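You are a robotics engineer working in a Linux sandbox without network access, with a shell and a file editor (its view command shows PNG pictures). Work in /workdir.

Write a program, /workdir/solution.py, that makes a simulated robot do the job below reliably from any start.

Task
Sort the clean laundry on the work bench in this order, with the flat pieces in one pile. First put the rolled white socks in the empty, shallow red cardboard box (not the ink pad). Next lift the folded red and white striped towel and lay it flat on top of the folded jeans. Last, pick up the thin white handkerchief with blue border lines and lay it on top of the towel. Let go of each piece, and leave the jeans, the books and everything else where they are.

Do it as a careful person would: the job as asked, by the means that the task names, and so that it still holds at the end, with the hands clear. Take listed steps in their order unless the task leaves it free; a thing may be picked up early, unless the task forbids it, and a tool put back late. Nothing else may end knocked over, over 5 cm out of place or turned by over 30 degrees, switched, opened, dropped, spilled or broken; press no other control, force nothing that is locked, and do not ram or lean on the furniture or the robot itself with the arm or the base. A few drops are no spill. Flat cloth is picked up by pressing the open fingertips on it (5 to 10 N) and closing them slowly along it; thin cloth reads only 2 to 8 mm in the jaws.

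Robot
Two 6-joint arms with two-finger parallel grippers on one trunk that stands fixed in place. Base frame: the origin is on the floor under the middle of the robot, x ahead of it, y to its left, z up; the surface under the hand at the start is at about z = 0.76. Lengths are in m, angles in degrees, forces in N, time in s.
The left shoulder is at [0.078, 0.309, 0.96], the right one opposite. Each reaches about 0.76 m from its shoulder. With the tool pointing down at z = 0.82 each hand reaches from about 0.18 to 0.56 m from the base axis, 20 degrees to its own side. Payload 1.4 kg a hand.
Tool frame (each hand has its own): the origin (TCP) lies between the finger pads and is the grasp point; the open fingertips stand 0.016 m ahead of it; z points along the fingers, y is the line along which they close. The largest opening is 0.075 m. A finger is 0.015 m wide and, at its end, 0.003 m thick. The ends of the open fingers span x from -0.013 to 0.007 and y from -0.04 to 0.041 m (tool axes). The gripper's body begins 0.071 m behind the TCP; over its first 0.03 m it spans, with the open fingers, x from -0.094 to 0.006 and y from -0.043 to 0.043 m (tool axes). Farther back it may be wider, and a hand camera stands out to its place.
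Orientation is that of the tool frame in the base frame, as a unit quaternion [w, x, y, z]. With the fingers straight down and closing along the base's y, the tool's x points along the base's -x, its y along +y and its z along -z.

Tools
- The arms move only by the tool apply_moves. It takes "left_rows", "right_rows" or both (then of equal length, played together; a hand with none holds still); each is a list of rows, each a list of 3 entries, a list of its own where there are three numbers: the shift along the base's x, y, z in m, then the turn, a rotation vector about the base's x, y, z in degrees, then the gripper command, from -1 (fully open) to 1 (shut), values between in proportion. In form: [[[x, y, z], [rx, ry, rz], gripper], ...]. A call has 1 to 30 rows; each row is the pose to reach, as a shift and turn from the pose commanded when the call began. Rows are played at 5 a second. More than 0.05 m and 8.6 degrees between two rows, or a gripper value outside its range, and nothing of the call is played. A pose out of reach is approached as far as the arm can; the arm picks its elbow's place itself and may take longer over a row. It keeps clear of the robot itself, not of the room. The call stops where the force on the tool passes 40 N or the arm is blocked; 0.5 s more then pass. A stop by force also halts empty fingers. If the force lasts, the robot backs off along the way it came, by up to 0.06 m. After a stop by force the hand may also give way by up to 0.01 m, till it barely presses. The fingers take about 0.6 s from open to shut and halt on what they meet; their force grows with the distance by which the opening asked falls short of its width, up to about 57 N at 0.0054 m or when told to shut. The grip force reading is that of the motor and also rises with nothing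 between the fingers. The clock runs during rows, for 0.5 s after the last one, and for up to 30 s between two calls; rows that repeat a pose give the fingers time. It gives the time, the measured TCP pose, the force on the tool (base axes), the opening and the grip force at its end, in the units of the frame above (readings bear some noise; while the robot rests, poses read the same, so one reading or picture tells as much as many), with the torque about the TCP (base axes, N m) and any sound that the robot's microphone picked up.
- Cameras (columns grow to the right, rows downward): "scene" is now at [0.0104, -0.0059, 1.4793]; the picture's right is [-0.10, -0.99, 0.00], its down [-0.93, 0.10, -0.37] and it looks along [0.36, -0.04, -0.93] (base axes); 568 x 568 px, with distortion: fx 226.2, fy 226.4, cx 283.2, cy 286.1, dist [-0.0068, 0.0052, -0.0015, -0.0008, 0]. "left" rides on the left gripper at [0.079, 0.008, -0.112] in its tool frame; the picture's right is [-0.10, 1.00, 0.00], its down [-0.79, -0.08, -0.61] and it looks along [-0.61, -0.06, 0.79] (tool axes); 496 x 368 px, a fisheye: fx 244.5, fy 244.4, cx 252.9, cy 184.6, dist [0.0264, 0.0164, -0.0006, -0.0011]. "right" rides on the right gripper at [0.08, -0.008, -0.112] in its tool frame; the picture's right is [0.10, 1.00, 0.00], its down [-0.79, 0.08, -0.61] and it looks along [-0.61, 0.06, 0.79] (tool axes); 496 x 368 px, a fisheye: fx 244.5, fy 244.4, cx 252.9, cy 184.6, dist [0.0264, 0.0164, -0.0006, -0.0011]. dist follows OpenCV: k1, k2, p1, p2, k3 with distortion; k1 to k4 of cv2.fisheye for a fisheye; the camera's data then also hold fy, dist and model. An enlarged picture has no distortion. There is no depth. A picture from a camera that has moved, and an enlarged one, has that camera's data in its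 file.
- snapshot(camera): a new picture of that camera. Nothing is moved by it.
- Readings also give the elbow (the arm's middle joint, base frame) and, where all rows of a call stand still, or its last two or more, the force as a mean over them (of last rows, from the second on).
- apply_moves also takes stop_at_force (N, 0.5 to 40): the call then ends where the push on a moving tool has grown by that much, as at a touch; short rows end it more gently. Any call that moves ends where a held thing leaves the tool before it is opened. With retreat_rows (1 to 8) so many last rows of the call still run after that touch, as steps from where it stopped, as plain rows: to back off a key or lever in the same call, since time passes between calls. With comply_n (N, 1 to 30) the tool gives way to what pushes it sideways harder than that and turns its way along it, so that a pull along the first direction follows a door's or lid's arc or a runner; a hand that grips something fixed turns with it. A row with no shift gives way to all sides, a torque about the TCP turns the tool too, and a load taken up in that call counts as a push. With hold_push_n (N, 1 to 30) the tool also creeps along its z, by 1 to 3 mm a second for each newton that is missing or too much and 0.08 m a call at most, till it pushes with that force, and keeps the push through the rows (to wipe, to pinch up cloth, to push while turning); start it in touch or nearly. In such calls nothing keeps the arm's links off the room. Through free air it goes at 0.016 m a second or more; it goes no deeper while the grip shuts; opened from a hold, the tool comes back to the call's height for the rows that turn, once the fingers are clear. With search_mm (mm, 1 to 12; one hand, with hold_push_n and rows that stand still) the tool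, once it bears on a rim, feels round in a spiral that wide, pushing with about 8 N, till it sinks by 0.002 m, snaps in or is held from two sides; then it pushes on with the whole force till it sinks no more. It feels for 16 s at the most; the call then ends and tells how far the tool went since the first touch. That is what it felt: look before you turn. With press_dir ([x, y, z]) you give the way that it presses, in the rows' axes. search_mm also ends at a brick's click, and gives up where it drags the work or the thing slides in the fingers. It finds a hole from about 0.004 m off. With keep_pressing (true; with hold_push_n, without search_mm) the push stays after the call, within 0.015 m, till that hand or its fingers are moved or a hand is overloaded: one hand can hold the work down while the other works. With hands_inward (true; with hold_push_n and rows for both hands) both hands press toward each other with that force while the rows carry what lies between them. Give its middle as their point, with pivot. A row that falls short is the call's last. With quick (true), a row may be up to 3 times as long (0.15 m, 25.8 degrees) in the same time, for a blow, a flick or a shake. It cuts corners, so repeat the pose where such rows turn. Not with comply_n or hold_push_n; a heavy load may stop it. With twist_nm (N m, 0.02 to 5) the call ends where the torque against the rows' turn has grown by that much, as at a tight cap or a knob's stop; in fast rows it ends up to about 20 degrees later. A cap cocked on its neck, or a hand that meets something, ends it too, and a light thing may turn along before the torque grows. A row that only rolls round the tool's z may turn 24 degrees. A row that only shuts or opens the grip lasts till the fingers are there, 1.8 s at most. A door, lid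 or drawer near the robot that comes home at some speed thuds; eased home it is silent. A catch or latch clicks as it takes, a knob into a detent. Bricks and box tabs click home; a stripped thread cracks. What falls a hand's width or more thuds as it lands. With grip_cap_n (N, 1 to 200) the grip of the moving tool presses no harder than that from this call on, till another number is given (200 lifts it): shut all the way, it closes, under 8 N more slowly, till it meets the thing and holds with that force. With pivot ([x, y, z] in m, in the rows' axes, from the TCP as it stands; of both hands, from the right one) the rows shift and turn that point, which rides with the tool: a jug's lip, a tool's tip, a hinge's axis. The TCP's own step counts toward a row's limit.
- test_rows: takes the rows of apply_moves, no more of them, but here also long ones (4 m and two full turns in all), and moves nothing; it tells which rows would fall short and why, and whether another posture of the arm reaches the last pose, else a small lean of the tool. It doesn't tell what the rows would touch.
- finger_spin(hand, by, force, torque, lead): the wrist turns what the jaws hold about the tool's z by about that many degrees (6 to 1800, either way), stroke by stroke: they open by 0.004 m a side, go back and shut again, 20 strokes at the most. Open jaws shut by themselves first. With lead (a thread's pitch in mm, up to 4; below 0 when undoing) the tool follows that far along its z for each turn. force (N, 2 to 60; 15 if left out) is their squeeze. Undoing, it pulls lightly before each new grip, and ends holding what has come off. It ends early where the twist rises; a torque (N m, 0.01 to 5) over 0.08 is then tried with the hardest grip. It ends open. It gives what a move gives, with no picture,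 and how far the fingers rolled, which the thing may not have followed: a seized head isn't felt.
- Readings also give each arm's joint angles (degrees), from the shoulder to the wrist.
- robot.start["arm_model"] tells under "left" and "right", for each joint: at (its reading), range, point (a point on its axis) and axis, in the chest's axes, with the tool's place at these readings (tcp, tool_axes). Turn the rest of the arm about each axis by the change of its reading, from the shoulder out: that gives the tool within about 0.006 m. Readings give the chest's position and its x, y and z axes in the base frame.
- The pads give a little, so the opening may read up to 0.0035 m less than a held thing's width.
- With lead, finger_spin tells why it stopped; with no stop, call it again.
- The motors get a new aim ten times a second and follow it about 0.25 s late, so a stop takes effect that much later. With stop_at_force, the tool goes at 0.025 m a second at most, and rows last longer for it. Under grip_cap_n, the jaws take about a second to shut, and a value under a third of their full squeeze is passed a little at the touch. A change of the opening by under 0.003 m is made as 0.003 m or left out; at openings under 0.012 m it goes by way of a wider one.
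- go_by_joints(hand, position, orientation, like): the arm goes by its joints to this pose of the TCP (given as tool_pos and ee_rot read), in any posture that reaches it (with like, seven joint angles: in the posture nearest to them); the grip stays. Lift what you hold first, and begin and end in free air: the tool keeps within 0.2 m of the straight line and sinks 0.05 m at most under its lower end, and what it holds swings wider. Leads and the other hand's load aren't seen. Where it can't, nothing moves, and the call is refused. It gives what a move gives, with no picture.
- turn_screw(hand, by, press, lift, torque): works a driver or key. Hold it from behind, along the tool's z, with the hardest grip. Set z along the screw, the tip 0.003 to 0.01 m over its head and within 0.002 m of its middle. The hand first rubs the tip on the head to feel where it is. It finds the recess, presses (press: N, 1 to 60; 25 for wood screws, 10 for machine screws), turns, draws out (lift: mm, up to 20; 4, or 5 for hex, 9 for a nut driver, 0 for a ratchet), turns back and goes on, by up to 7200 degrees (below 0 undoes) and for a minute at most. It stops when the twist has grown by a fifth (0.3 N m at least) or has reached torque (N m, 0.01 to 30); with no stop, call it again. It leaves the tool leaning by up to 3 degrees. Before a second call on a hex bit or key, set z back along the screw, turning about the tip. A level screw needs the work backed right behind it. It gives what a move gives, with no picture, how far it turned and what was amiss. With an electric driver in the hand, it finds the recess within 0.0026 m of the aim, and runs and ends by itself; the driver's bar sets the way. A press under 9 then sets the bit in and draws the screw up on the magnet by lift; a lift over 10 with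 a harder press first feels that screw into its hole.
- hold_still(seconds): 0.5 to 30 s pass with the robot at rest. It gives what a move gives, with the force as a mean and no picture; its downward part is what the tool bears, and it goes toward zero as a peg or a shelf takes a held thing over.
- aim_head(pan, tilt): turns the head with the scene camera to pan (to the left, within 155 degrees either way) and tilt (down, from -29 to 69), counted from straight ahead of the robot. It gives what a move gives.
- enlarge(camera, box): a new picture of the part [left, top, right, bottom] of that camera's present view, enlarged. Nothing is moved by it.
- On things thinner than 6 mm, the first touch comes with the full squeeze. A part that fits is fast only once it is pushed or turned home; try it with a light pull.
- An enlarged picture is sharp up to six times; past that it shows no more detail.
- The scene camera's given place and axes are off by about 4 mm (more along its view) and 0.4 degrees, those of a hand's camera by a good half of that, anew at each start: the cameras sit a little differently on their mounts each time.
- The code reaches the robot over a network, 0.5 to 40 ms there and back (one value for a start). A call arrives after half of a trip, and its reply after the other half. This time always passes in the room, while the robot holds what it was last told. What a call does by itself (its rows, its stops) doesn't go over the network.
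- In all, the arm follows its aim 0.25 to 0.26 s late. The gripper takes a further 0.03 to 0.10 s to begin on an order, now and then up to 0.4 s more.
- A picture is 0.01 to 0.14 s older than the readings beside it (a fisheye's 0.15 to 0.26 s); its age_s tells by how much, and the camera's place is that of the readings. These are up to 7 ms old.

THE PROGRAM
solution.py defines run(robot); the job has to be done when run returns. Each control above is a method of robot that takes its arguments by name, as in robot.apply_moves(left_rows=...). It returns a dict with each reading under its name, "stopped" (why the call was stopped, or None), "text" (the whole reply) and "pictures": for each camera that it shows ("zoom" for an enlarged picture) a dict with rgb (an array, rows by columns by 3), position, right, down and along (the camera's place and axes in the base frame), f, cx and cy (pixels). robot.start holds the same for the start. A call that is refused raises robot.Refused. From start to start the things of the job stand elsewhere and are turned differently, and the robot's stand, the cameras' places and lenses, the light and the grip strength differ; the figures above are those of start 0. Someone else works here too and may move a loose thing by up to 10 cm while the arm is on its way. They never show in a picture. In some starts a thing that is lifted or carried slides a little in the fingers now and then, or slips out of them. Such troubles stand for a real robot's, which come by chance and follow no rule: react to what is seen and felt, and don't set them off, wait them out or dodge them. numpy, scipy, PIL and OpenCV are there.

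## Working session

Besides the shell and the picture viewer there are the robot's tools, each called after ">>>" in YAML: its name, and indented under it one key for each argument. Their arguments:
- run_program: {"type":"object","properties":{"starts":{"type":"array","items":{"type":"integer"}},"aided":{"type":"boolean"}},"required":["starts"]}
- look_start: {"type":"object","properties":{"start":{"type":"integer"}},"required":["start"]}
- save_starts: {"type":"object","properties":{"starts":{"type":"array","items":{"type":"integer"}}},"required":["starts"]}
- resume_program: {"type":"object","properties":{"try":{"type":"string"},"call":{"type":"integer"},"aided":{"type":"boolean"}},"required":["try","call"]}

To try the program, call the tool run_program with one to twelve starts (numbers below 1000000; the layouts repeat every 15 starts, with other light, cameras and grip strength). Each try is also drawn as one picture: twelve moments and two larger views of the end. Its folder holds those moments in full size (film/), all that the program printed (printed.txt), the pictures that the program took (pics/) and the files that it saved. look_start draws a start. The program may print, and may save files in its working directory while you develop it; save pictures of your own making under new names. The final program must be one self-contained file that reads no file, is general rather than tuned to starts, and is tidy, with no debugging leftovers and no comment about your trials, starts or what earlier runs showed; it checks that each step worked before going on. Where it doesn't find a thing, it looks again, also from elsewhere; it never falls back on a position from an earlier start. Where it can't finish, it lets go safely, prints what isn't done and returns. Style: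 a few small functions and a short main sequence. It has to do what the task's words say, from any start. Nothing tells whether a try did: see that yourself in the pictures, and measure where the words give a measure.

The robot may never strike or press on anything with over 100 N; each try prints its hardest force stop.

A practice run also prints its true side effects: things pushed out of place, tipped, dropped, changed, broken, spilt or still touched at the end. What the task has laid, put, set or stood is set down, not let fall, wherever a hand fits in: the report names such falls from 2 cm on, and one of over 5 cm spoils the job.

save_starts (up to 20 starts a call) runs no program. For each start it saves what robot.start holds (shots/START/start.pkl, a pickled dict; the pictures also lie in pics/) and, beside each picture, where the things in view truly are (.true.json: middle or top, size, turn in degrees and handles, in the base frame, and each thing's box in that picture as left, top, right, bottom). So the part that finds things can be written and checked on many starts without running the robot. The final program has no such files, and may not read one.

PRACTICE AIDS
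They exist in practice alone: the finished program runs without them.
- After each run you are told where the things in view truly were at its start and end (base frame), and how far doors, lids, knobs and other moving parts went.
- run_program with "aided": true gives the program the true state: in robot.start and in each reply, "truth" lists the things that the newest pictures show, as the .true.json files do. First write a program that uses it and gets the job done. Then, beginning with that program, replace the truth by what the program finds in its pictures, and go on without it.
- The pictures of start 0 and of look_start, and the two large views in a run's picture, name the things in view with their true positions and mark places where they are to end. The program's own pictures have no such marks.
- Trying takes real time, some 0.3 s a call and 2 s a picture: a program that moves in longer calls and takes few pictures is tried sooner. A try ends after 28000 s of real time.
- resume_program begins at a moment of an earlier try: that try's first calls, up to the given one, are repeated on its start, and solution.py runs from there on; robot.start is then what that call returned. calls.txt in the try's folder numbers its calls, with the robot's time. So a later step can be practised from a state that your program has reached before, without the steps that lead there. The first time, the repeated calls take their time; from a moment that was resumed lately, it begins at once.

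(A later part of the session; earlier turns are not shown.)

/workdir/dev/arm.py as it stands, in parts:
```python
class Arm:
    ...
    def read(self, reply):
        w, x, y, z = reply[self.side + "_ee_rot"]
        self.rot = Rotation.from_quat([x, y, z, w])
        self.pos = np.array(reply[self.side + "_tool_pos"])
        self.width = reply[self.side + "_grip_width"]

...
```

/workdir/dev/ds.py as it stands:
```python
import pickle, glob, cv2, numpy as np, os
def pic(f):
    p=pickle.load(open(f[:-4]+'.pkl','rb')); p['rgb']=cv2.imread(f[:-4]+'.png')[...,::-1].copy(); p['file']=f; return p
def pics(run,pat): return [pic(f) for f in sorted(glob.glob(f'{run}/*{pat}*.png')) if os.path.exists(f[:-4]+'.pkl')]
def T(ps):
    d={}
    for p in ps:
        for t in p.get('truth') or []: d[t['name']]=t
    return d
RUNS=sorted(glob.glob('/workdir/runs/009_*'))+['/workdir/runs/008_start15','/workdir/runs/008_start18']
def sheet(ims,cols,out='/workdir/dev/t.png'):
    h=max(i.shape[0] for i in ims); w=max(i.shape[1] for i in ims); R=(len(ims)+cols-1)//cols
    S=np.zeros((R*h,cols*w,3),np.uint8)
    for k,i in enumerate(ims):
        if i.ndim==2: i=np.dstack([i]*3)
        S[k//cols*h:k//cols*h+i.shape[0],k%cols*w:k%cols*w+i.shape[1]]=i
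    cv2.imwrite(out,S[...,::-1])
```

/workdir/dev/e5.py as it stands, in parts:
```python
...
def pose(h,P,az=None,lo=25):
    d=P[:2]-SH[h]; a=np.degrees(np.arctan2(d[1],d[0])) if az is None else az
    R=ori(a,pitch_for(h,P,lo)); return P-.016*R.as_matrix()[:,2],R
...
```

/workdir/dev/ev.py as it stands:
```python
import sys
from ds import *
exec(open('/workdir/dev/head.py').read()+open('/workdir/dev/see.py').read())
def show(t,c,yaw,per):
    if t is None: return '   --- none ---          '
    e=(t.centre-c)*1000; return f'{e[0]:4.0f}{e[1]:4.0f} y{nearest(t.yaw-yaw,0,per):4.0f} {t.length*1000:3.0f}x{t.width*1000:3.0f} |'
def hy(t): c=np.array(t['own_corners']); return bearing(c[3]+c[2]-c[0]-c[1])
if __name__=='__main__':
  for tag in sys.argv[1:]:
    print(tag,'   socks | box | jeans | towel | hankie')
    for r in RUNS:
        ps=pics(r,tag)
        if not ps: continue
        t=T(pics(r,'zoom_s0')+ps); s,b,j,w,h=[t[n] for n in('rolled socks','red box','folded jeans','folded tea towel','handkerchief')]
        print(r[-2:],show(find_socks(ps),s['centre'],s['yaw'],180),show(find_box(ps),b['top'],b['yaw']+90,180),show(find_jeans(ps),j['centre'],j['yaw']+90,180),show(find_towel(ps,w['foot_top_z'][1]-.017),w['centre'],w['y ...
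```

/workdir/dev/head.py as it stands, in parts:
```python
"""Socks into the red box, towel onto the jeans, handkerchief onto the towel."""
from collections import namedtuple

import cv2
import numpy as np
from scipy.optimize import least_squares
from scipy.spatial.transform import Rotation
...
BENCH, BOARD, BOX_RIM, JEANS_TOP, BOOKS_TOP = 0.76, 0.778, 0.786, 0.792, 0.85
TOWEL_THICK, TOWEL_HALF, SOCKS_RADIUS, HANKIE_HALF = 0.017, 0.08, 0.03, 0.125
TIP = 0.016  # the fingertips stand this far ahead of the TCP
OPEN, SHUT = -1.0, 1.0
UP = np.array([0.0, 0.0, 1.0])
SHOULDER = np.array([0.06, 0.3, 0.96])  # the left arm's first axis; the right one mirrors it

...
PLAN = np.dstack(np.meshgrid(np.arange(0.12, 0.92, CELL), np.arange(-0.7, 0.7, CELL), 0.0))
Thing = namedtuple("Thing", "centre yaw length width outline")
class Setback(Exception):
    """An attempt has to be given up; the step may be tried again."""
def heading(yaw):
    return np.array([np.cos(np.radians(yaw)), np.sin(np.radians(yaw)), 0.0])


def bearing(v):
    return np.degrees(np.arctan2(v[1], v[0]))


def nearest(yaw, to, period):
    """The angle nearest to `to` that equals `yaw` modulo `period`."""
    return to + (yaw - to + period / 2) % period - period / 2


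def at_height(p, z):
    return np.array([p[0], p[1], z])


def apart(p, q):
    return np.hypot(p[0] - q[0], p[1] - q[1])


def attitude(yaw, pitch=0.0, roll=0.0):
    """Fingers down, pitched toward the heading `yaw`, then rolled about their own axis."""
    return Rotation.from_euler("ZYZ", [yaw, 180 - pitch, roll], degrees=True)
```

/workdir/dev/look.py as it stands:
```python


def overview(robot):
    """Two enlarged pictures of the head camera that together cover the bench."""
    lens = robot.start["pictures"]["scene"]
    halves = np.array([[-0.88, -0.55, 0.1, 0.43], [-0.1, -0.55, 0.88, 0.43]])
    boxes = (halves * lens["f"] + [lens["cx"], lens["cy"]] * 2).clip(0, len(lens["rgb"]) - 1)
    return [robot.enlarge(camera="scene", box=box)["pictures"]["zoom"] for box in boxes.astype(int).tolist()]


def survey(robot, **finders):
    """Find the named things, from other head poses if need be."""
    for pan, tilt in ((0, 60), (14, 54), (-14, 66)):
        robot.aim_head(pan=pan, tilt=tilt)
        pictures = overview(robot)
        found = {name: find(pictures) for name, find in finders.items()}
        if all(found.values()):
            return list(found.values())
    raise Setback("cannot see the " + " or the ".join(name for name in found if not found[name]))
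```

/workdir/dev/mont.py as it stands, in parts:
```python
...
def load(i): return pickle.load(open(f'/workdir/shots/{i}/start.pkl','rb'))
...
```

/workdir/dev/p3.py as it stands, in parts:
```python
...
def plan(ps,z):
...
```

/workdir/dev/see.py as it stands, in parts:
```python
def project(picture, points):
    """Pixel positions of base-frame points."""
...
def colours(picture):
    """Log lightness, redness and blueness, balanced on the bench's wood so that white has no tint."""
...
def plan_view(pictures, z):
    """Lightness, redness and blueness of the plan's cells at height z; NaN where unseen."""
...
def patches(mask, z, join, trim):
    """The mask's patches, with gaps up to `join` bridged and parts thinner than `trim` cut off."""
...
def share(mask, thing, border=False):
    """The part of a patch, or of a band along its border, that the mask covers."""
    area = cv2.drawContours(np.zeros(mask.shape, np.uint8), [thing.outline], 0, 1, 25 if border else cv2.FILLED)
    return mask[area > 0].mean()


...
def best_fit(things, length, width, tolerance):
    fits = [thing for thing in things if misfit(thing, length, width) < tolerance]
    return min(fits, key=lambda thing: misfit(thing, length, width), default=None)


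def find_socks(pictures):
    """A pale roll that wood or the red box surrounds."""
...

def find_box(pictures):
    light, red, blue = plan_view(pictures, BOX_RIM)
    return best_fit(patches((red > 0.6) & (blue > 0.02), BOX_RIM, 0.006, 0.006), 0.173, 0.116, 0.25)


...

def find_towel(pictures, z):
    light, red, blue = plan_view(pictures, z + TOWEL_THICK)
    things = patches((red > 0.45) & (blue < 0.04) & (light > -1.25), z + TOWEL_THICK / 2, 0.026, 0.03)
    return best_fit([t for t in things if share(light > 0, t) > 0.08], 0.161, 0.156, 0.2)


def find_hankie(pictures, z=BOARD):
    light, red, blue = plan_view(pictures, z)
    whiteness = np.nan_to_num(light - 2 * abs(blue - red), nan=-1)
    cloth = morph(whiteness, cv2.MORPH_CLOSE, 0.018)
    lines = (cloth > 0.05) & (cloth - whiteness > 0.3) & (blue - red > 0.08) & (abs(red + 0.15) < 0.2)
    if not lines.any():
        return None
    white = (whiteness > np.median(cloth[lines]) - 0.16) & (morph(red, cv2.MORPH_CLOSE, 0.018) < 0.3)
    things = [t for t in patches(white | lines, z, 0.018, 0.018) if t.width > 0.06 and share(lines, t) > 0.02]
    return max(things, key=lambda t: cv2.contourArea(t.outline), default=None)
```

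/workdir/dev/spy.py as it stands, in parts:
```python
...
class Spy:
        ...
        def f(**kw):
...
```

View /workdir/dev/t.png

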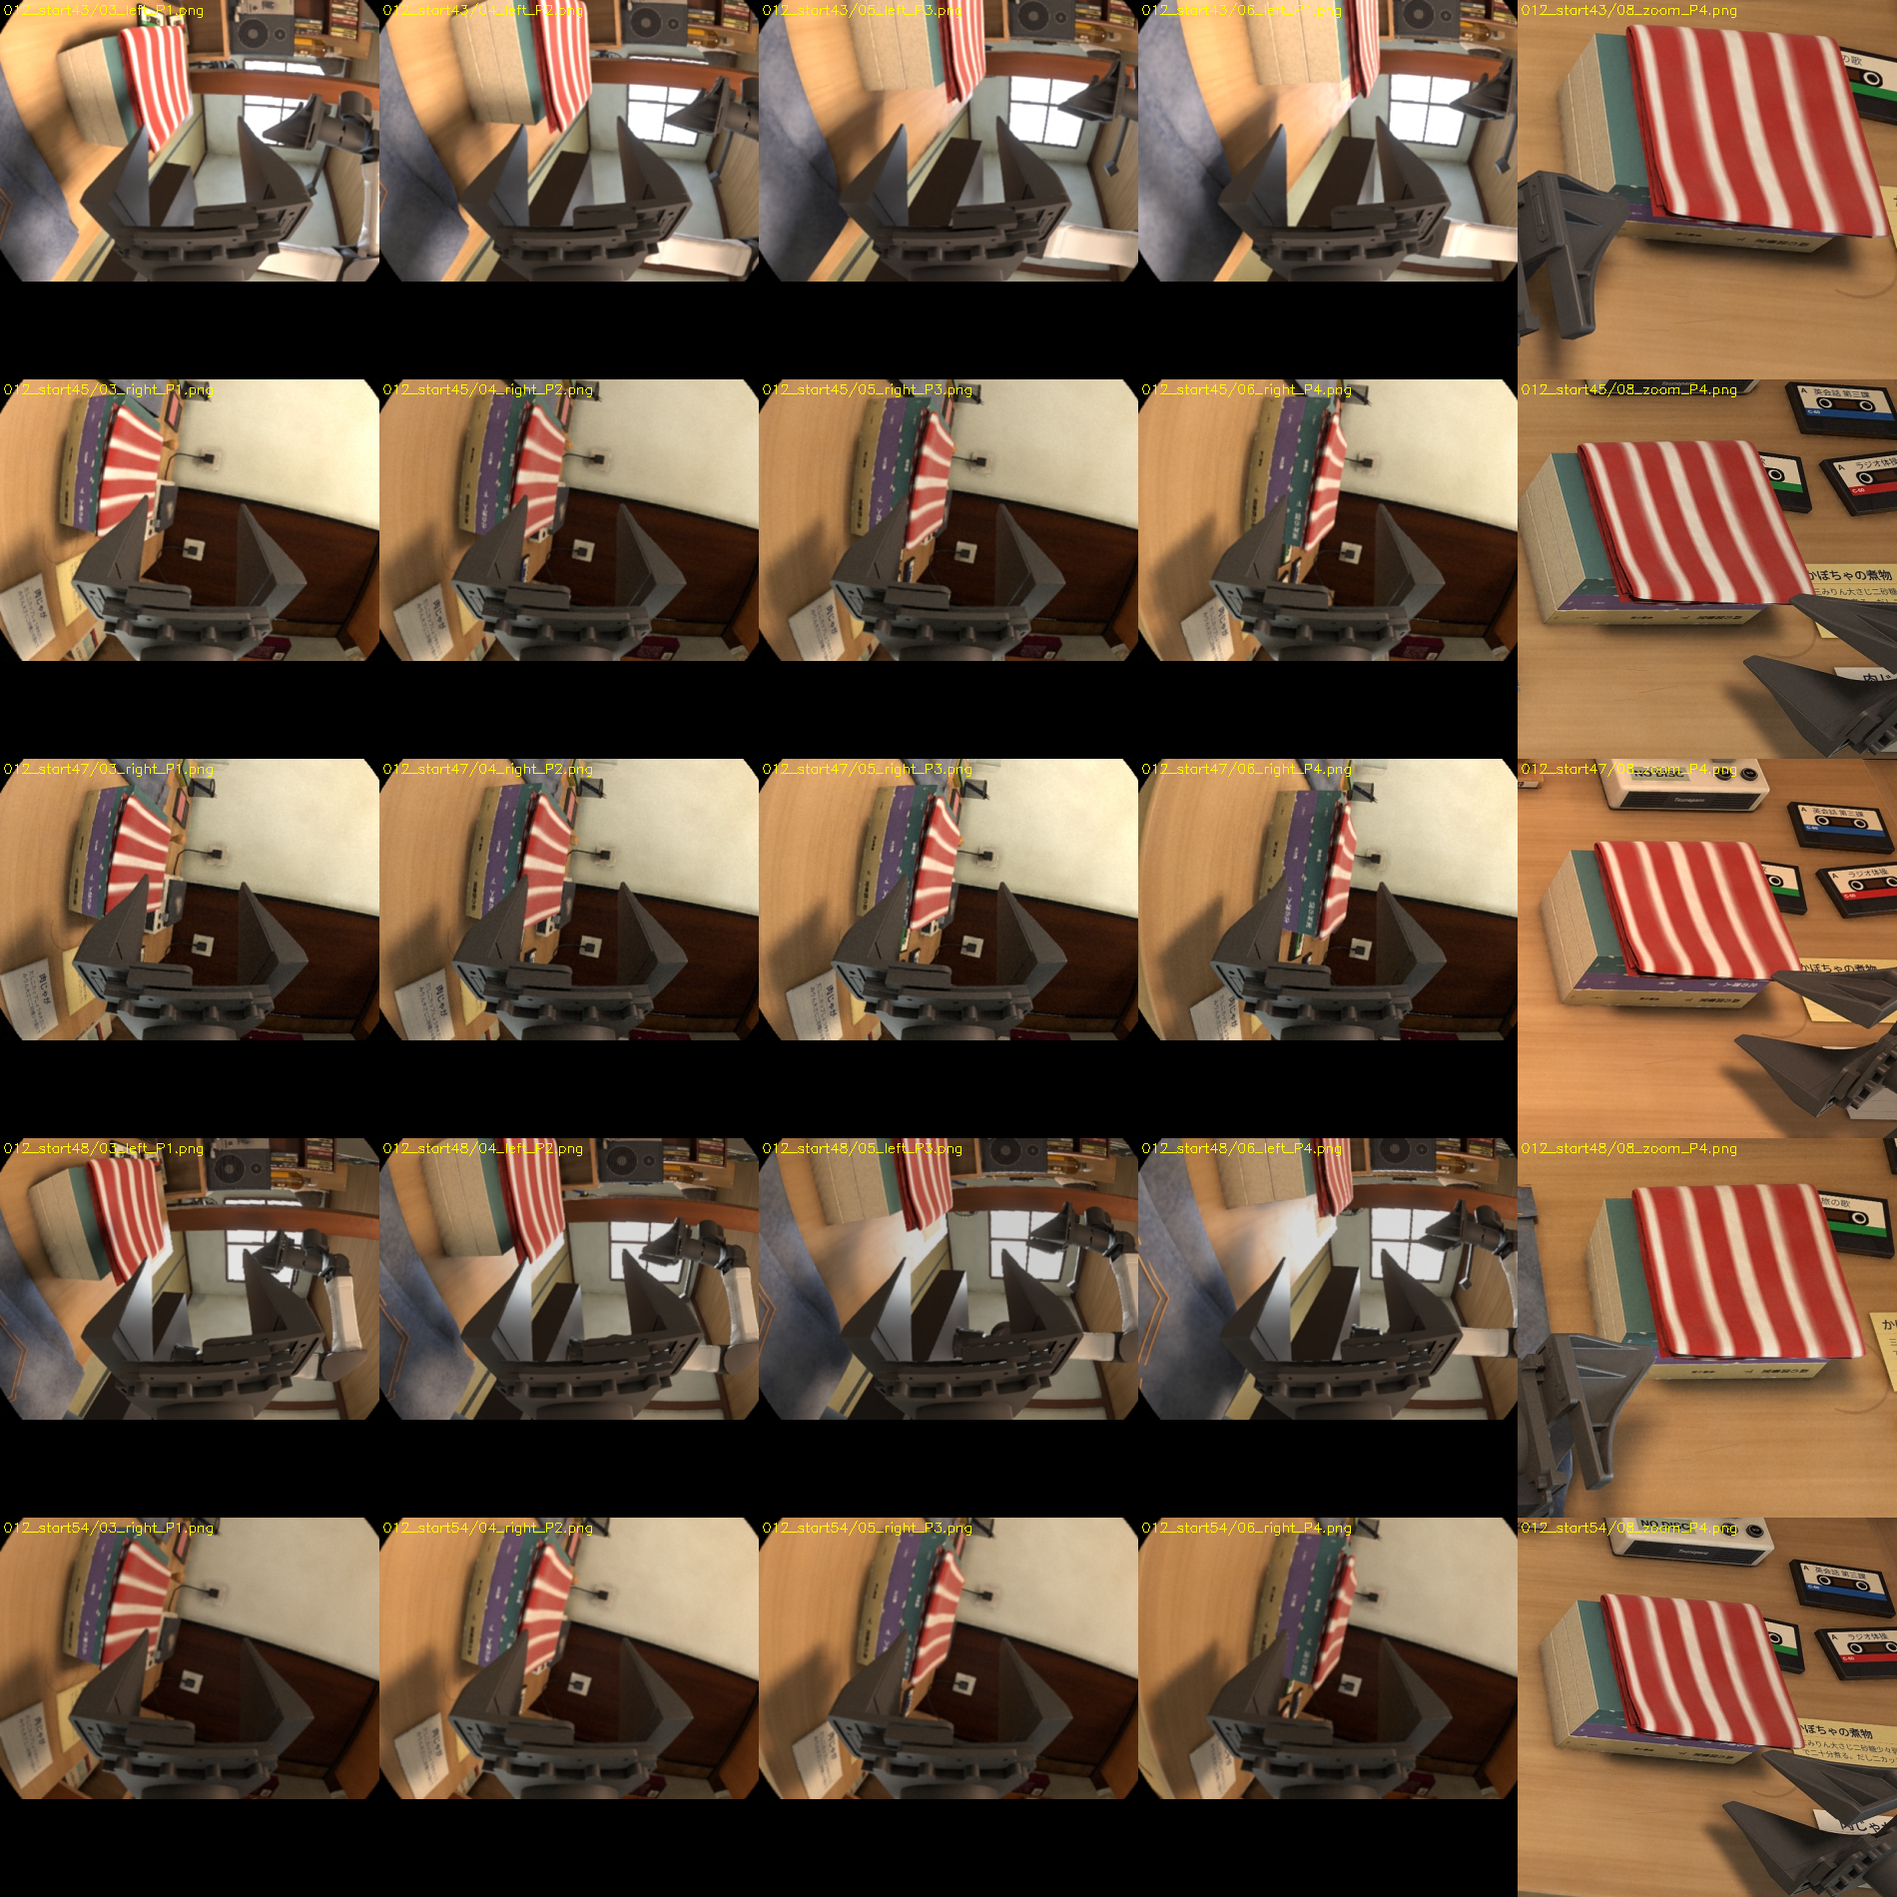

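```bash
cd /workdir/dev; cat > tw.py <<'EOF'


def towel_offset(picture, towel, tip):
    """How far the towel's point `tip` seems shifted in a hand's picture, from a fit of its outline."""
    light, red, blue = cv2.split(colours(picture))
    stripes = ((red > 0.4) & (blue > -0.2) & (light + red > -0.7)).astype(np.uint8)
    stripes = cv2.morphologyEx(cv2.medianBlur(stripes, 3), cv2.MORPH_CLOSE, np.ones((15, 15)))
    outlines = cv2.findContours(stripes, cv2.RETR_EXTERNAL, cv2.CHAIN_APPROX_SIMPLE)[0]
    if not outlines:
        return None
    outline = max(outlines, key=cv2.contourArea)[:, 0]
    ways = np.array([heading(yaw) for yaw in range(0, 360, 15)])
    rim = Rotation.from_euler("z", towel.yaw, degrees=True).apply(ways * TOWEL_HALF / abs(ways).max(1, keepdims=True))
    edges = towel.centre - tip + np.vstack([rim + UP * 0.006, rim - UP * 0.005])

    def gaps(pose):
        model = project(picture, Rotation.from_rotvec(pose[3:]).apply(edges) + tip + pose[:3])
        return np.r_[(model @ ways.T[:2]).max(0) - (outline @ ways.T[:2]).max(0), pose[3:] * 40]

    fit = least_squares(gaps, np.zeros(6), loss="soft_l1", x_scale=0.01)
    global DBG; DBG=(stripes,project(picture, Rotation.from_rotvec(fit.x[3:]).apply(edges) + tip + fit.x[:3]),fit)
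    return fit.x[:3] if np.median(abs(fit.fun)) < 3 else None
EOF
cat > ev3.py <<'EOF'
from ev import *
exec(open('tw.py').read()); np.set_printoptions(precision=0,suppress=True,linewidth=200)
ims=[]
for r in sorted(glob.glob('../runs/012_*')):
    pl=pickle.load(open(r+'/plan.pkl','rb')); towel=Thing(*pl['towel']); t=T(pics(r,'s0'))['folded tea towel']
    print(r[-2:],'scene err',(towel.centre-t['centre'])*1000,end=' ')
    for p in pics(r,'t_P')[:2]:
        towel_offset(p,towel,pl['tip']); m,uv,fit=DBG; print('|',fit.x[:3]*1000,np.degrees(fit.x[3:]),round(np.median(abs(fit.fun)),1),round(abs(fit.fun).max()),end='')
        im=p['rgb'].copy(); cv2.drawContours(im,cv2.findContours(m,cv2.RETR_EXTERNAL,1)[0],-1,(0,255,0),1)
        for q in uv: cv2.circle(im,tuple(q.round().astype(int)),1,(0,255,255),-1)
        ims.append(cv2.resize(im[:260,80:330],None,fx=1.5,fy=1.5))
    print()
sheet(ims,4)
EOF
python3 ev3.py
```

```text
43 scene err [-6. -1.  0.] | [-12. -29.  21.] [-2.  2.  4.] 0.8 7| [-17. -38.  15.] [-4. -0.  8.] 0.6 5
45 scene err [ 4. -1.  0.] | [  4. -13. -15.] [-2.  4.  3.] 1.0 4| [ 20.  -2. -13.] [-8.  4.  4.] 1.2 14
47 scene err [-5.  2.  0.] | [ 29. -11. -17.] [-6. -2. -2.] 0.4 4| [ 22. -13.  -3.] [-8.  1.  3.] 0.8 6
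48 scene err [-1. -4.  0.] | [  3. -17. -21.] [ 5.  2. -0.] 0.7 7| [-10. -35. -35.] [ 3. -3. -2.] 0.9 8
49 scene err [-5.  3.  0.] | [  4. -27. -10.] [ 0. -3.  0.] 0.8 3| [-11. -56. -20.] [-2. -5.  7.] 1.1 5
50 scene err [6. 9. 0.] | [ -4. -29. -18.] [ 3. -1. -0.] 1.1 4| [ -7. -37. -16.] [ 0. -3.  5.] 0.5 5
54 scene err [2. 5. 0.] | [ 19.  -4. -16.] [ 1.  1. -2.] 0.7 2| [35. -3. -8.] [-4.  5.  3.] 1.1 12
56 scene err [-6.  4.  0.] | [ -8. -34.  21.] [-1. -5.  0.] 0.9 3| [-17. -49.  20.] [-4. -7. 10.] 1.3 7
```

View /workdir/dev/t.png

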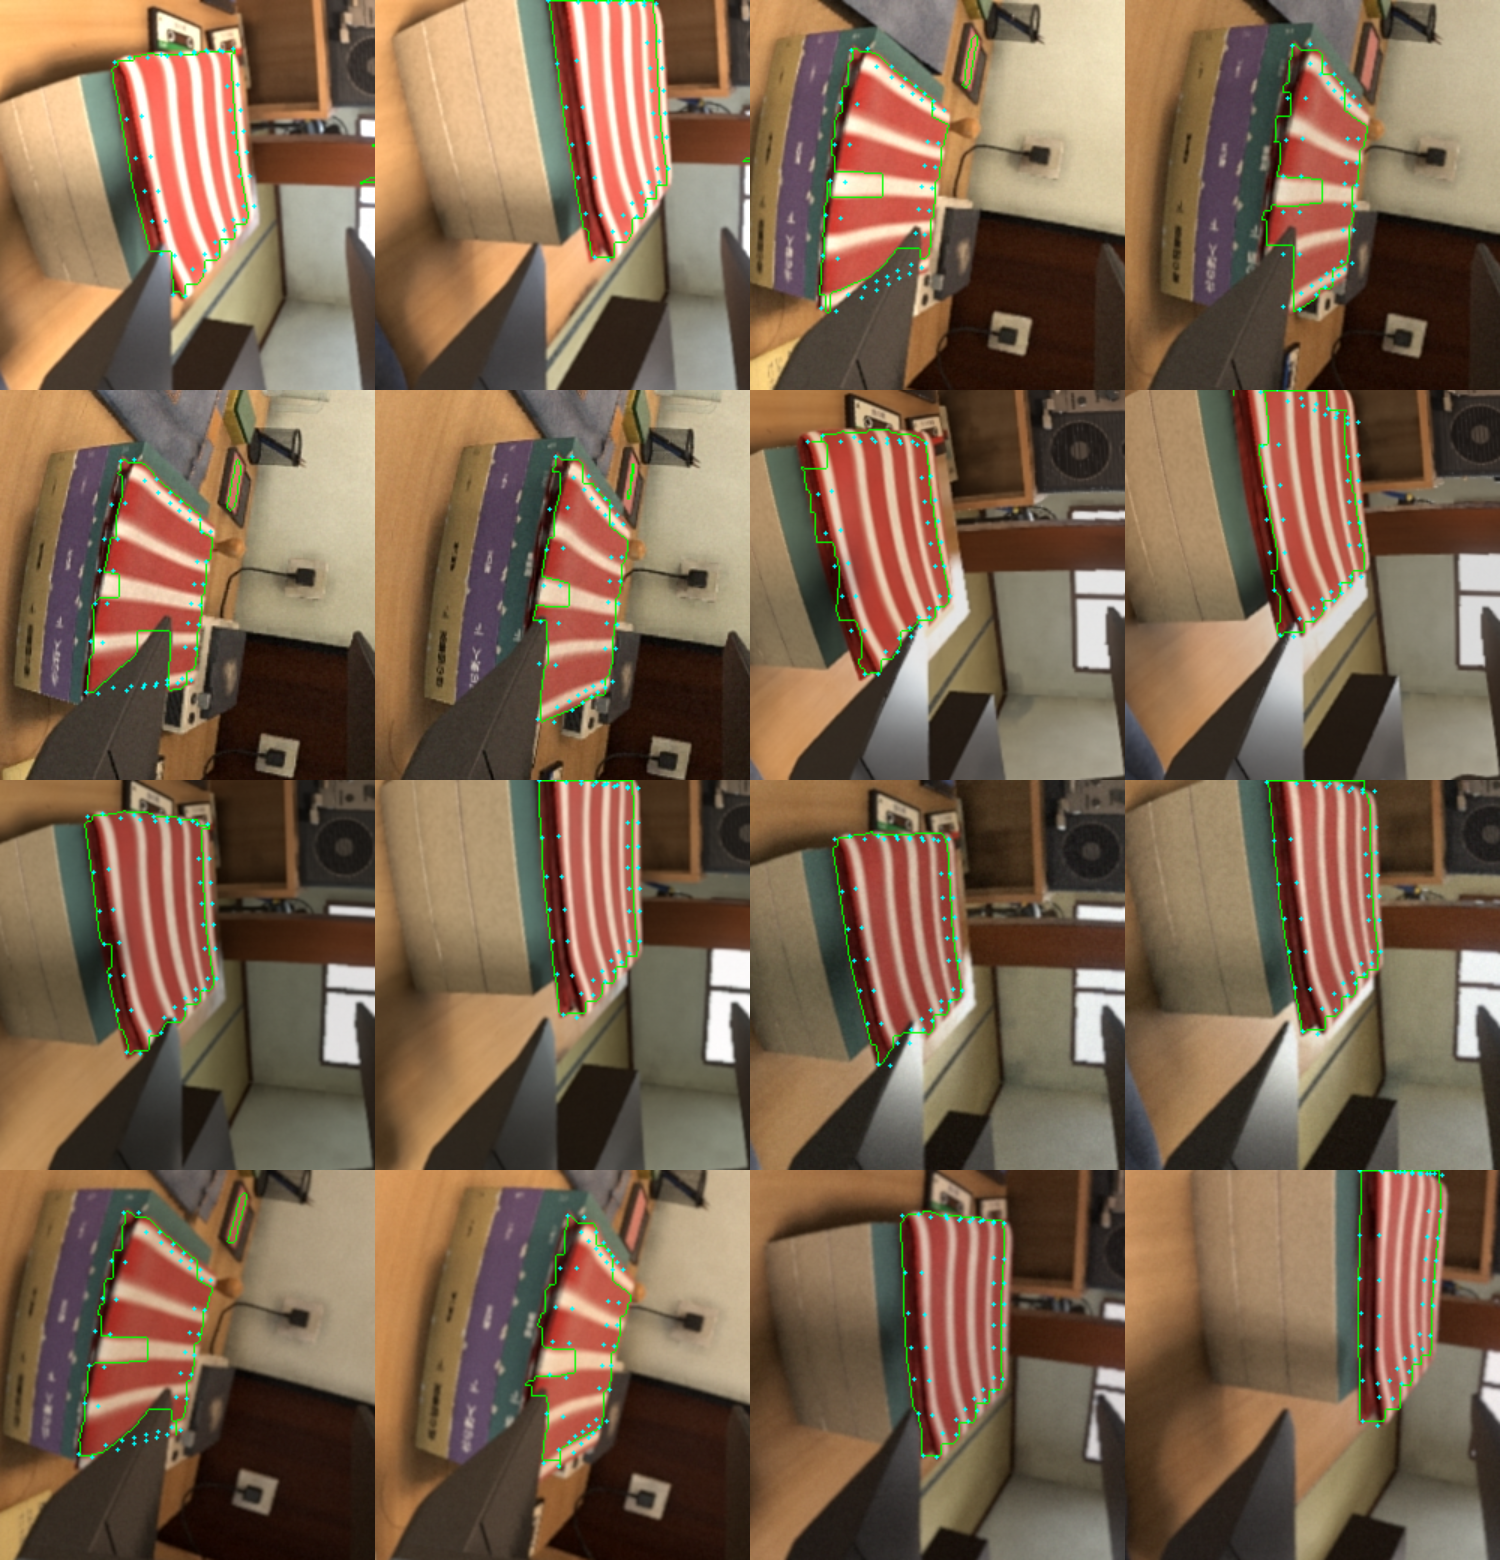

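```bash
cd /workdir/dev; cat > tw.py <<'EOF'


def towel_red(light, red, blue):
    return np.nan_to_num(np.clip((red - 0.15) / 0.45, 0, 1) * (blue > -0.22) * (light + red > -0.55))


def towel_offset(picture, overhead, towel, tip):
    """How far the towel's point `tip` seems shifted to a hand's camera.

    The stripes seen from overhead are laid over the hand's picture, coarsely first and then finely.
    """
    top = towel.centre[2] + TOWEL_THICK / 2
    pattern, seen = towel_red(*plan_view(overhead, top)), towel_red(*cv2.split(colours(picture)))
    axes = np.array([heading(towel.yaw), heading(towel.yaw + 90)])
    near = abs((PLAN - towel.centre) @ axes.T).max(-1) < TOWEL_HALF + 0.015
    points = PLAN[near] + UP * top - tip

    def mismatch(pose, wanted, layer):
        pixels = project(picture, Rotation.from_rotvec(pose[3:]).apply(points) + tip + pose[:3])
        return np.r_[map_coordinates(layer, pixels.T[::-1], order=1, mode="nearest") - wanted, pose[3:] * 40]

    def refine(pose, blur):
        layers = cv2.GaussianBlur(pattern, (0, 0), blur)[near], cv2.GaussianBlur(seen, (0, 0), 1.5 * blur)
        return least_squares(mismatch, pose, args=layers, x_scale=0.01, ftol=1e-4)

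    coarse = refine(np.zeros(6), 7).x
    fits = [refine(coarse + np.r_[axes[1] * shift, 0, 0, 0], 1) for shift in (-0.02, -0.01, 0, 0.01, 0.02)]
    fit = min(fits, key=lambda f: f.cost)
    global DBG; DBG=(seen,project(picture, Rotation.from_rotvec(fit.x[3:]).apply(points) + tip + fit.x[:3]),fit,pattern,near,[f.cost for f in fits])
    return fit.x[:3] if np.mean(fit.fun ** 2) < 0.15 else None
EOF
sed -i 's/^from scipy.optimize/from scipy.ndimage import map_coordinates\nfrom scipy.optimize/' head.py
cat > ev3.py <<'EOF'
from ev import *
exec(open('tw.py').read()); np.set_printoptions(precision=0,suppress=True,linewidth=200)
ims=[]
for r in sorted(glob.glob('../runs/012_*')):
    pl=pickle.load(open(r+'/plan.pkl','rb')); towel=Thing(*pl['towel']); t=T(pics(r,'s0'))['folded tea towel']
    print(r[-2:],(towel.centre-t['centre'])*1000,end=' ')
    for k,p in enumerate(pics(r,'t_P')[:3]):
        towel_offset(p,pics(r,'s0'),towel,pl['tip']); m,uv,fit,pat,near,cs=DBG; print('|',fit.x[:3]*1000,np.degrees(fit.x[3:]),round(np.mean(fit.fun**2),3),end='')
        a=np.zeros(near.shape); a[near]=map_coordinates(m,uv.T[::-1],order=1,mode='nearest'); i,j=np.where(near); sl=np.s_[i.min():i.max(),j.min():j.max()]
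        ims.append(cv2.resize((np.dstack([a[sl],pat[sl],pat[sl]])*255).astype(np.uint8).transpose(1,0,2)[::-1,::-1],(220,220)))
    print()
sheet(ims,6)
EOF
time python3 ev3.py
```

```text
43 [-6. -1.  0.] | [-7. -8. 21.] [-4.  1.  2.] 0.054| [12. 22. 29.] [-3.  1. -1.] 0.108| [-39. -78.  -7.] [-9.  5.  1.] 0.164
45 [ 4. -1.  0.] | [-10.  -9. -13.] [-2.  1.  1.] 0.078| [ -9.  -6. -12.] [-3.  1.  1.] 0.071| [-14.  -7. -13.] [-2.  1.  1.] 0.061
47 [-5.  2.  0.] | [  1. -15.  -7.] [-4. -3.  0.] 0.088| [  0. -14.  -4.] [-5. -2.  1.] 0.058| [ -6. -13.  -6.] [-4. -2.  0.] 0.059
48 [-1. -4.  0.] | [  9.  -5. -21.] [-0.  2.  1.] 0.032| [ -4. -31. -35.] [-2.  1.  4.] 0.076| [ -16. -115.  -64.] [-8.  1.  6.] 0.087
49 [-5.  3.  0.] | [ 10. -13.  -8.] [-1. -1. -1.] 0.038| [26. 18.  7.] [ 2. -1. -5.] 0.101| [21. 37. 12.] [ 1. -2. -1.] 0.1
50 [6. 9. 0.] | [  4. -15. -17.] [-2. -1. -3.] 0.04| [ 2. -5. -9.] [-1. -1. -3.] 0.093| [ 8. 34.  4.] [ 2. -2. -1.] 0.118
54 [2. 5. 0.] | [-11.  -2.  -4.] [ 2.  1. -1.] 0.078| [-6. -3. -4.] [ 1.  1. -1.] 0.068| [-14.  -3.  -3.] [ 3.  1. -1.] 0.065
56 [-6.  4.  0.] | [ -2. -15.  22.] [-5. -5. -1.] 0.055| [-57. -66. -12.] [-5.  0. -5.] 0.157| [-50. -98.   2.] [-6. -1. -3.] 0.156
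real	0m15.866s
user	0m30.277s
sys	0m0.509s
```

View /workdir/dev/t.png

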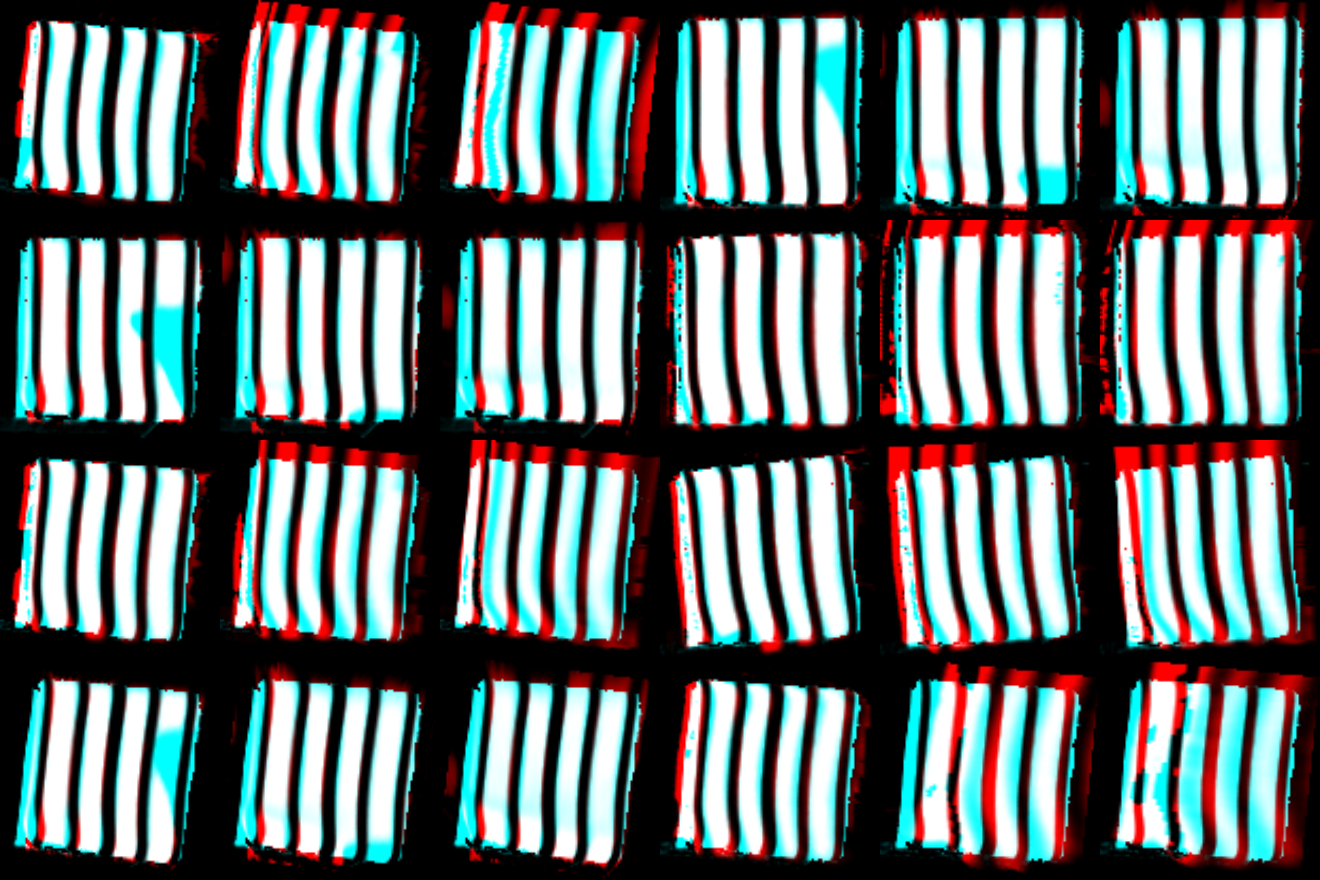

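```bash
cd /workdir/dev; sed -i '/global DBG/d; s/< 0.15 else None/< 0.1 else None/' tw.py
python3 - <<'EOF'
s=open('see.py').read()
a=s.index('def find_towel'); b=s.index('def find_hankie')
s=s[:a]+'''def find_towel(pictures):
    """A square of red stripes; its apparent size tells whether it lies high or low."""
    things = []
    for z in (BOOKS_TOP, JEANS_TOP):
        light, red, blue = plan_view(pictures, z + TOWEL_THICK)
        stripes = (red > 0.45) & (blue < 0.04) & (light > -1.25)
        things += [t for t in patches(stripes, z + TOWEL_THICK / 2, 0.026, 0.03) if share(light > 0, t) > 0.08]
    return best_fit(things, 0.162, 0.157, 0.25)


'''+s[b:]
s=s.replace("def find_hankie(pictures, z=BOARD):\n",'def find_hankie(pictures, z):\n    """Thin blue lines, with the white cloth around them."""\n')
open('see.py','w').write(s)
EOF
cat > arm.py <<'EOF'


class Arm:
    def __init__(self, robot, side):
        self.robot, self.side, self.grip = robot, side, OPEN
        self.sign = 1 if side == "left" else -1
        self.shoulder = SHOULDER * [1, self.sign, 1]
        self.read(robot.start)

    def read(self, reply):
        w, x, y, z = reply[self.side + "_ee_rot"]
        self.rot = Rotation.from_quat([x, y, z, w])
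        self.pos = np.array(reply[self.side + "_tool_pos"])
        self.width = reply[self.side + "_grip_width"]

    def look(self):
        return self.robot.snapshot(camera=self.side)["pictures"][self.side]

    def row(self, pos, rot, grip, part=1.0):
        turn = (rot * self.rot.inv()).as_rotvec(degrees=True)
        return [((pos - self.pos) * part).tolist(), (turn * part).tolist(), self.grip + (grip - self.grip) * part]

    def go(self, pos=None, rot=None, grip=None, step=0.035, rows=1, **options):
        """Move in a straight line to a pose; returns why it stopped early, or None."""
        pos = self.pos if pos is None else np.asarray(pos, float)
        rot = self.rot if rot is None else rot
        grip = self.grip if grip is None else grip
        turn = np.degrees((rot * self.rot.inv()).magnitude())
        n = min(30, int(np.ceil(max(rows, np.linalg.norm(pos - self.pos) / step, turn / 7))))
        path = [self.row(pos, rot, grip, k / n) for k in range(1, n + 1)]
        reply = self.robot.apply_moves(**{self.side + "_rows": path}, **options)
        self.grip = grip
        self.read(reply)
        return reply["stopped"]

    def move(self, pos, rot=None, **options):
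        """Like go, for moves that have to arrive."""
        stopped = self.go(pos, rot, **options)
        if stopped:
            raise Setback(stopped)

    def settle(self, pos, rot, **options):
        """Move to a pose and take up what the soft joints fall short by."""
        self.move(pos, rot, **options)
        if np.linalg.norm(pos - self.pos) > 0.003:
            self.move(pos, rot)

    def press(self, depth):
        """Go down until the hand lags its command by `depth`; each 0.003 m pushes with about 1 N."""
        lag = 0.0
        while depth - lag > 0.003 and self.pos[2] > BENCH - 0.02:
            before, down = self.pos[2], depth - lag
            if self.go(self.pos - UP * down, step=0.006):
                break
            lag += down - (before - self.pos[2])

    def shut(self, rows, **options):
        for _ in range(3):
            if not self.go(grip=SHUT, rows=rows, **options):
                break

    def check_hold(self, least):
        if self.width < least:
            raise Setback("nothing is in the hand")

    def reaches(self, poses):
        rows = [self.row(pos, rot, self.grip) for pos, rot in poses]
        reply = self.robot.test_rows(**{self.side + "_rows": rows})
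        return not any("fall short" in key for key in reply)

    def radial(self, p):
        return bearing(p - self.shoulder)

    def from_above(self, tip, yaw):
        """The most upright pose with level fingertips at `tip` that leaves the elbow bent."""
        span, rise = apart(tip, self.shoulder) - 0.02, tip[2] - self.shoulder[2]
        for pitch in range(int(np.clip((rise + 0.03) * 280, 10, 60)), 85):
            s, c = np.sin(np.radians(pitch)), np.cos(np.radians(pitch))
            if np.hypot(span - 0.24 * s + 0.044 * c, rise + 0.24 * c + 0.044 * s) < 0.5:
                break
        rot = attitude(yaw, pitch)
        return tip - rot.apply(UP * TIP), rot

    def park(self):
        """Set down what is still held, rise and swing out of the head camera's view."""
        rest = [0.22, 0.5 * self.sign, 1.02]
        if self.grip == SHUT and self.width > 0.0006:
            self.press(0.015)
            self.go(grip=1 - (self.width + 0.025) / 0.0375 if self.width < 0.05 else OPEN, rows=4)
        if self.pos[2] < 0.95:
            self.go(at_height(self.pos - heading(self.radial(self.pos)) * 0.02, 0.98))
        if np.linalg.norm(self.pos - rest) > 0.03:
            self.go(rest, attitude(35 * self.sign, 12), OPEN, step=0.045, grip_cap_n=200)
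EOF
cat > steps.py <<'EOF'


def pick_socks(arm, socks):
    for height in (0.13, 0.07, 0.07, 0.07, 0.07):
        arm.settle(socks.centre + UP * height, attitude(nearest(socks.yaw, arm.radial(socks.centre), 180)))
        seen = find_socks([arm.look()]) or find_socks(overview(arm.robot)) or socks
        moved, socks = apart(seen.centre, socks.centre), seen
        if height < 0.1 and moved < 0.008:
            break
    arm.settle(socks.centre, attitude(nearest(socks.yaw, bearing(-arm.rot.apply([1, 0, 0])), 180)), step=0.015)
    arm.shut(6, grip_cap_n=25)
    arm.check_hold(0.03)


def put_socks(arm, box):
    low = arm.pos[2]
    arm.move(arm.pos + UP * 0.055, step=0.02)
    for _ in range(3):
        rot = attitude(nearest(box.yaw, arm.radial(box.centre), 180))
        arm.settle(at_height(box.centre, low + 0.048), rot, step=0.03)
        arm.check_hold(0.03)
        seen = find_box(overview(arm.robot), 0.12) or find_box([arm.look()], 0.4)
        if not seen or apart(seen.centre, box.centre) < (0.015 if seen.length > 0.155 else 0.035):
            break
        box = seen
    arm.settle(at_height(box.centre, low + 0.002), rot, step=0.012)
    arm.go(grip=-0.9, rows=5)
    arm.move(arm.pos + UP * 0.1, step=0.025)


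def pick_towel(left, right, towel, overhead):
    """Take the towel by the edge that overhangs the books; returns the arm and its error of position."""
    ahead = heading(nearest(towel.yaw, 0, 90))
    tip = towel.centre - ahead * (TOWEL_HALF - 0.016) + np.cross(UP, ahead) * 0.036
    if apart(tip, left.shoulder) < 0.745:
        arm, yaw = left, bearing(ahead) - 82
        back, view = heading(yaw) * 0.07 + ahead * 0.008, ahead * 0.075 + UP * 0.1
        arm.move([0.42, 0.05, 1.0], attitude(-45, 65, 45))
    else:
        tip = towel.centre - ahead * (TOWEL_HALF - 0.02)
        arm, yaw = right, right.radial(tip) + 55
        back, view = heading(yaw) * 0.05, UP * 0.09
        arm.move([0.36, -0.45, 1.0], attitude(10, 55, 45))
    rot = attitude(yaw, 75, 90)
    grasp = tip - rot.apply(UP * TIP)
    arm.settle(grasp - back + view, rot, grip=0.6)
    error = towel_offset(arm.look(), overhead, towel, tip)
    if error is None:
        raise Setback("the towel is not where it was seen")
    arm.settle(grasp + error - back, rot, grip=-0.8, step=0.025)
    arm.settle(grasp + error, rot, step=0.015)
    arm.shut(6)
    arm.check_hold(0.004)
    return arm, error


def lay_towel(arm, error, towel, jeans):
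    yaw = bearing(arm.rot.apply(UP))
    hold = spin(at_height(towel.centre + error - arm.pos, 0), -yaw)
    arm.move(arm.pos + UP * 0.06, step=0.015)
    arm.check_hold(0.004)
    ahead = nearest(jeans.yaw, 0, 180)
    turns = (-80, -72, -64, -56) if arm.side == "left" else (22, 30, 38, 14)
    for forward, pitch, turn in product((0, 0.015, 0.03), (57, 50), turns):
        rot = attitude(ahead + turn, pitch, 90)
        place = jeans.centre + heading(ahead) * forward - spin(hold, ahead + turn) + UP * 0.02 + 0.7 * error
        out = place - rot.apply(UP * 0.05)
        if arm.reaches([(p, rot) for p in (place + UP * 0.1, place, out, place - [0.01, 0, 0])]):
            break
    arm.move(at_height(place, arm.pos[2]), attitude(ahead + turn, 70, 90), step=0.025)
    arm.move(place + UP * 0.09, rot, step=0.02)
    arm.move(place + UP * 0.075, rot)
    arm.go(place, rot, step=0.008, grip_cap_n=5)  # the loose grip lets the towel pivot flat
    arm.go(grip=0.0, rows=4)
    arm.go(out, rot, step=0.008)
    arm.move(at_height(arm.pos, 1.0), attitude(ahead + turn / 2, 50, 45))


def slide_towel(arm, towel, jeans):
    """Press on a towel that lies beside its place and draw it to the middle of the jeans."""
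    yaw = arm.radial(towel.centre)
    arm.move(*arm.from_above(at_height(towel.centre, 0.96), yaw), grip=0.0)
    arm.settle(*arm.from_above(towel.centre + UP * 0.04, yaw))
    arm.press(0.018)
    arm.move(arm.pos + at_height(jeans.centre - towel.centre, 0), step=0.008)


def pinch_hankie(arm, hankie):
    """Pinch a flat handkerchief near its right edge, a crumpled one in the middle; returns that point."""
    yaw, pinch = arm.radial(hankie.centre), hankie.centre
    if hankie.width > 0.22:
        yaw = nearest(hankie.yaw, yaw, 90)
        pinch = pinch + heading(yaw - 90) * (HANKIE_HALF - 0.058)
    arm.move(*arm.from_above(pinch + UP * 0.14, yaw))
    arm.look()
    arm.settle(*arm.from_above(pinch + UP * 0.035, yaw))
    arm.look()
    arm.press(0.024)
    arm.shut(10)
    arm.move(*arm.from_above(pinch + UP * 0.08, yaw), step=0.018)
    arm.check_hold(0.0006)
    arm.move(*arm.from_above(pinch + [-0.03, -0.03, 0.22], yaw), step=0.018)
    return pinch


def lay_hankie(arm, lead, towel):
    """Lower the hanging cloth while drawing it across the towel, to `lead` beyond the towel's middle."""
    yaw = arm.radial(towel.centre)
    for behind, height in ((0.27, 0.21), (0.2, 0.14), (0.1, 0.075), (0, 0.02)):
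        tip = towel.centre + heading(yaw - 90) * (lead - behind) + UP * height
        arm.check_hold(0.0006)
        arm.move(*arm.from_above(tip, yaw), step=0.018)
    arm.go(grip=OPEN, rows=5)
    arm.move(*arm.from_above(tip + UP * 0.12, yaw), step=0.02)


class Job:
    """Each step looks first, returns True if its piece lies in place, and else makes one attempt."""

    def __init__(self, robot):
        self.robot, self.left, self.right = robot, Arm(robot, "left"), Arm(robot, "right")
        self.towel = None

    def socks_into_box(self):
        _, socks, box = survey(self.robot, socks=find_socks, box=find_box)
        along, across, _ = spin(socks.centre - box.centre, -box.yaw)
        if abs(along) < 0.045 and abs(across) < 0.033:
            return True
        pick_socks(self.left, socks)
        put_socks(self.left, box)

    def towel_onto_jeans(self):
        pictures, towel, jeans = survey(self.robot, towel=find_towel, jeans=find_jeans)
        along, across, _ = spin(towel.centre - jeans.centre, -jeans.yaw)
        if abs(along) < 0.07 and abs(across) < 0.04:
            self.towel = towel
            return True
        if towel.centre[2] > BOOKS_TOP and abs(across) > 0.2:
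            lay_towel(*pick_towel(self.left, self.right, towel, pictures), towel, jeans)
        else:
            slide_towel(self.right, towel, jeans)

    def hankie_onto_towel(self):
        _, hankie = survey(self.robot, handkerchief=self.locate_hankie)
        if apart(hankie.centre, self.towel.centre) < 0.045:
            return True
        pinch = pinch_hankie(self.left, hankie)
        lay_hankie(self.left, max(0.035, apart(pinch, hankie.centre) + 0.01), self.towel)

    def locate_hankie(self, pictures):
        hankie = find_hankie(pictures, JEANS_TOP + TOWEL_THICK)
        return hankie if hankie and apart(hankie.centre, self.towel.centre) < 0.15 else find_hankie(pictures, BOARD)

    def complete(self, step):
        for _ in range(ATTEMPTS):
            try:
                if step():
                    return True
            except (Setback, self.robot.Refused) as reason:
                print("Attempt given up:", reason)
            self.clear_hands()
        return False

    def clear_hands(self):
        self.left.park()
        self.right.park()


def run(robot):
    job = Job(robot)
    todo = {"socks into the box": job.socks_into_box,
            "towel onto the jeans": job.towel_onto_jeans,
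            "handkerchief onto the towel": job.hankie_onto_towel}
    job.clear_hands()
    for name, step in list(todo.items()):
        if not job.complete(step):
            print("Not done:", ", ".join(todo))
            return
        del todo[name]
    print("The laundry is sorted.")
EOF
python3 - <<'EOF'
h=open('head.py').read()
h=h.replace("from collections import namedtuple\n","from collections import namedtuple\nfrom itertools import product\n")
h=h.replace("OPEN, SHUT = -1.0, 1.0\n","OPEN, SHUT = -1.0, 1.0\nATTEMPTS = 7\n")
h=h.replace('''def bearing(v)''','''def spin(v, yaw):
    return Rotation.from_euler("z", yaw, degrees=True).apply(v)


def bearing(v)''')
open('head.py','w').write(h)
s=open('see.py').read()
s=s.replace("def find_box(pictures):","def find_box(pictures, tolerance=0.25):").replace("0.173, 0.116, 0.25)","0.173, 0.116, tolerance)")
open('see.py','w').write(s)
s=open('look.py').read()
s=s.replace("return list(found.values())","return pictures, *found.values()").replace('"""Find the named things, from other head poses if need be."""','"""Pictures of the bench and the named things in them, from other head poses if need be."""')
open('look.py','w').write(s)
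EOF
cat > mk.sh <<'EOF'
#!/bin/sh
cd /workdir/dev; cat head.py see.py tw.py look.py arm.py steps.py "$@" > ../solution.py; python3 -c "import ast;ast.parse(open('../solution.py').read())"; wc -l ../solution.py
EOF
sh mk.sh spy.py; python3 -c "
from geo import *
p=load(0)['pictures']; print({k:(type(v).__name__) for k,v in p['left'].items()}, p['scene']['rgb'].shape)"
```

```text
533 ../solution.py
{'position': 'ndarray', 'right': 'ndarray', 'down': 'ndarray', 'along': 'ndarray', 'f': 'float', 'cx': 'float', 'cy': 'float', 'fy': 'float', 'dist': 'ndarray', 'model': 'str', 'age_s': 'float', 'rgb': 'ndarray'} (568, 568, 3)
```

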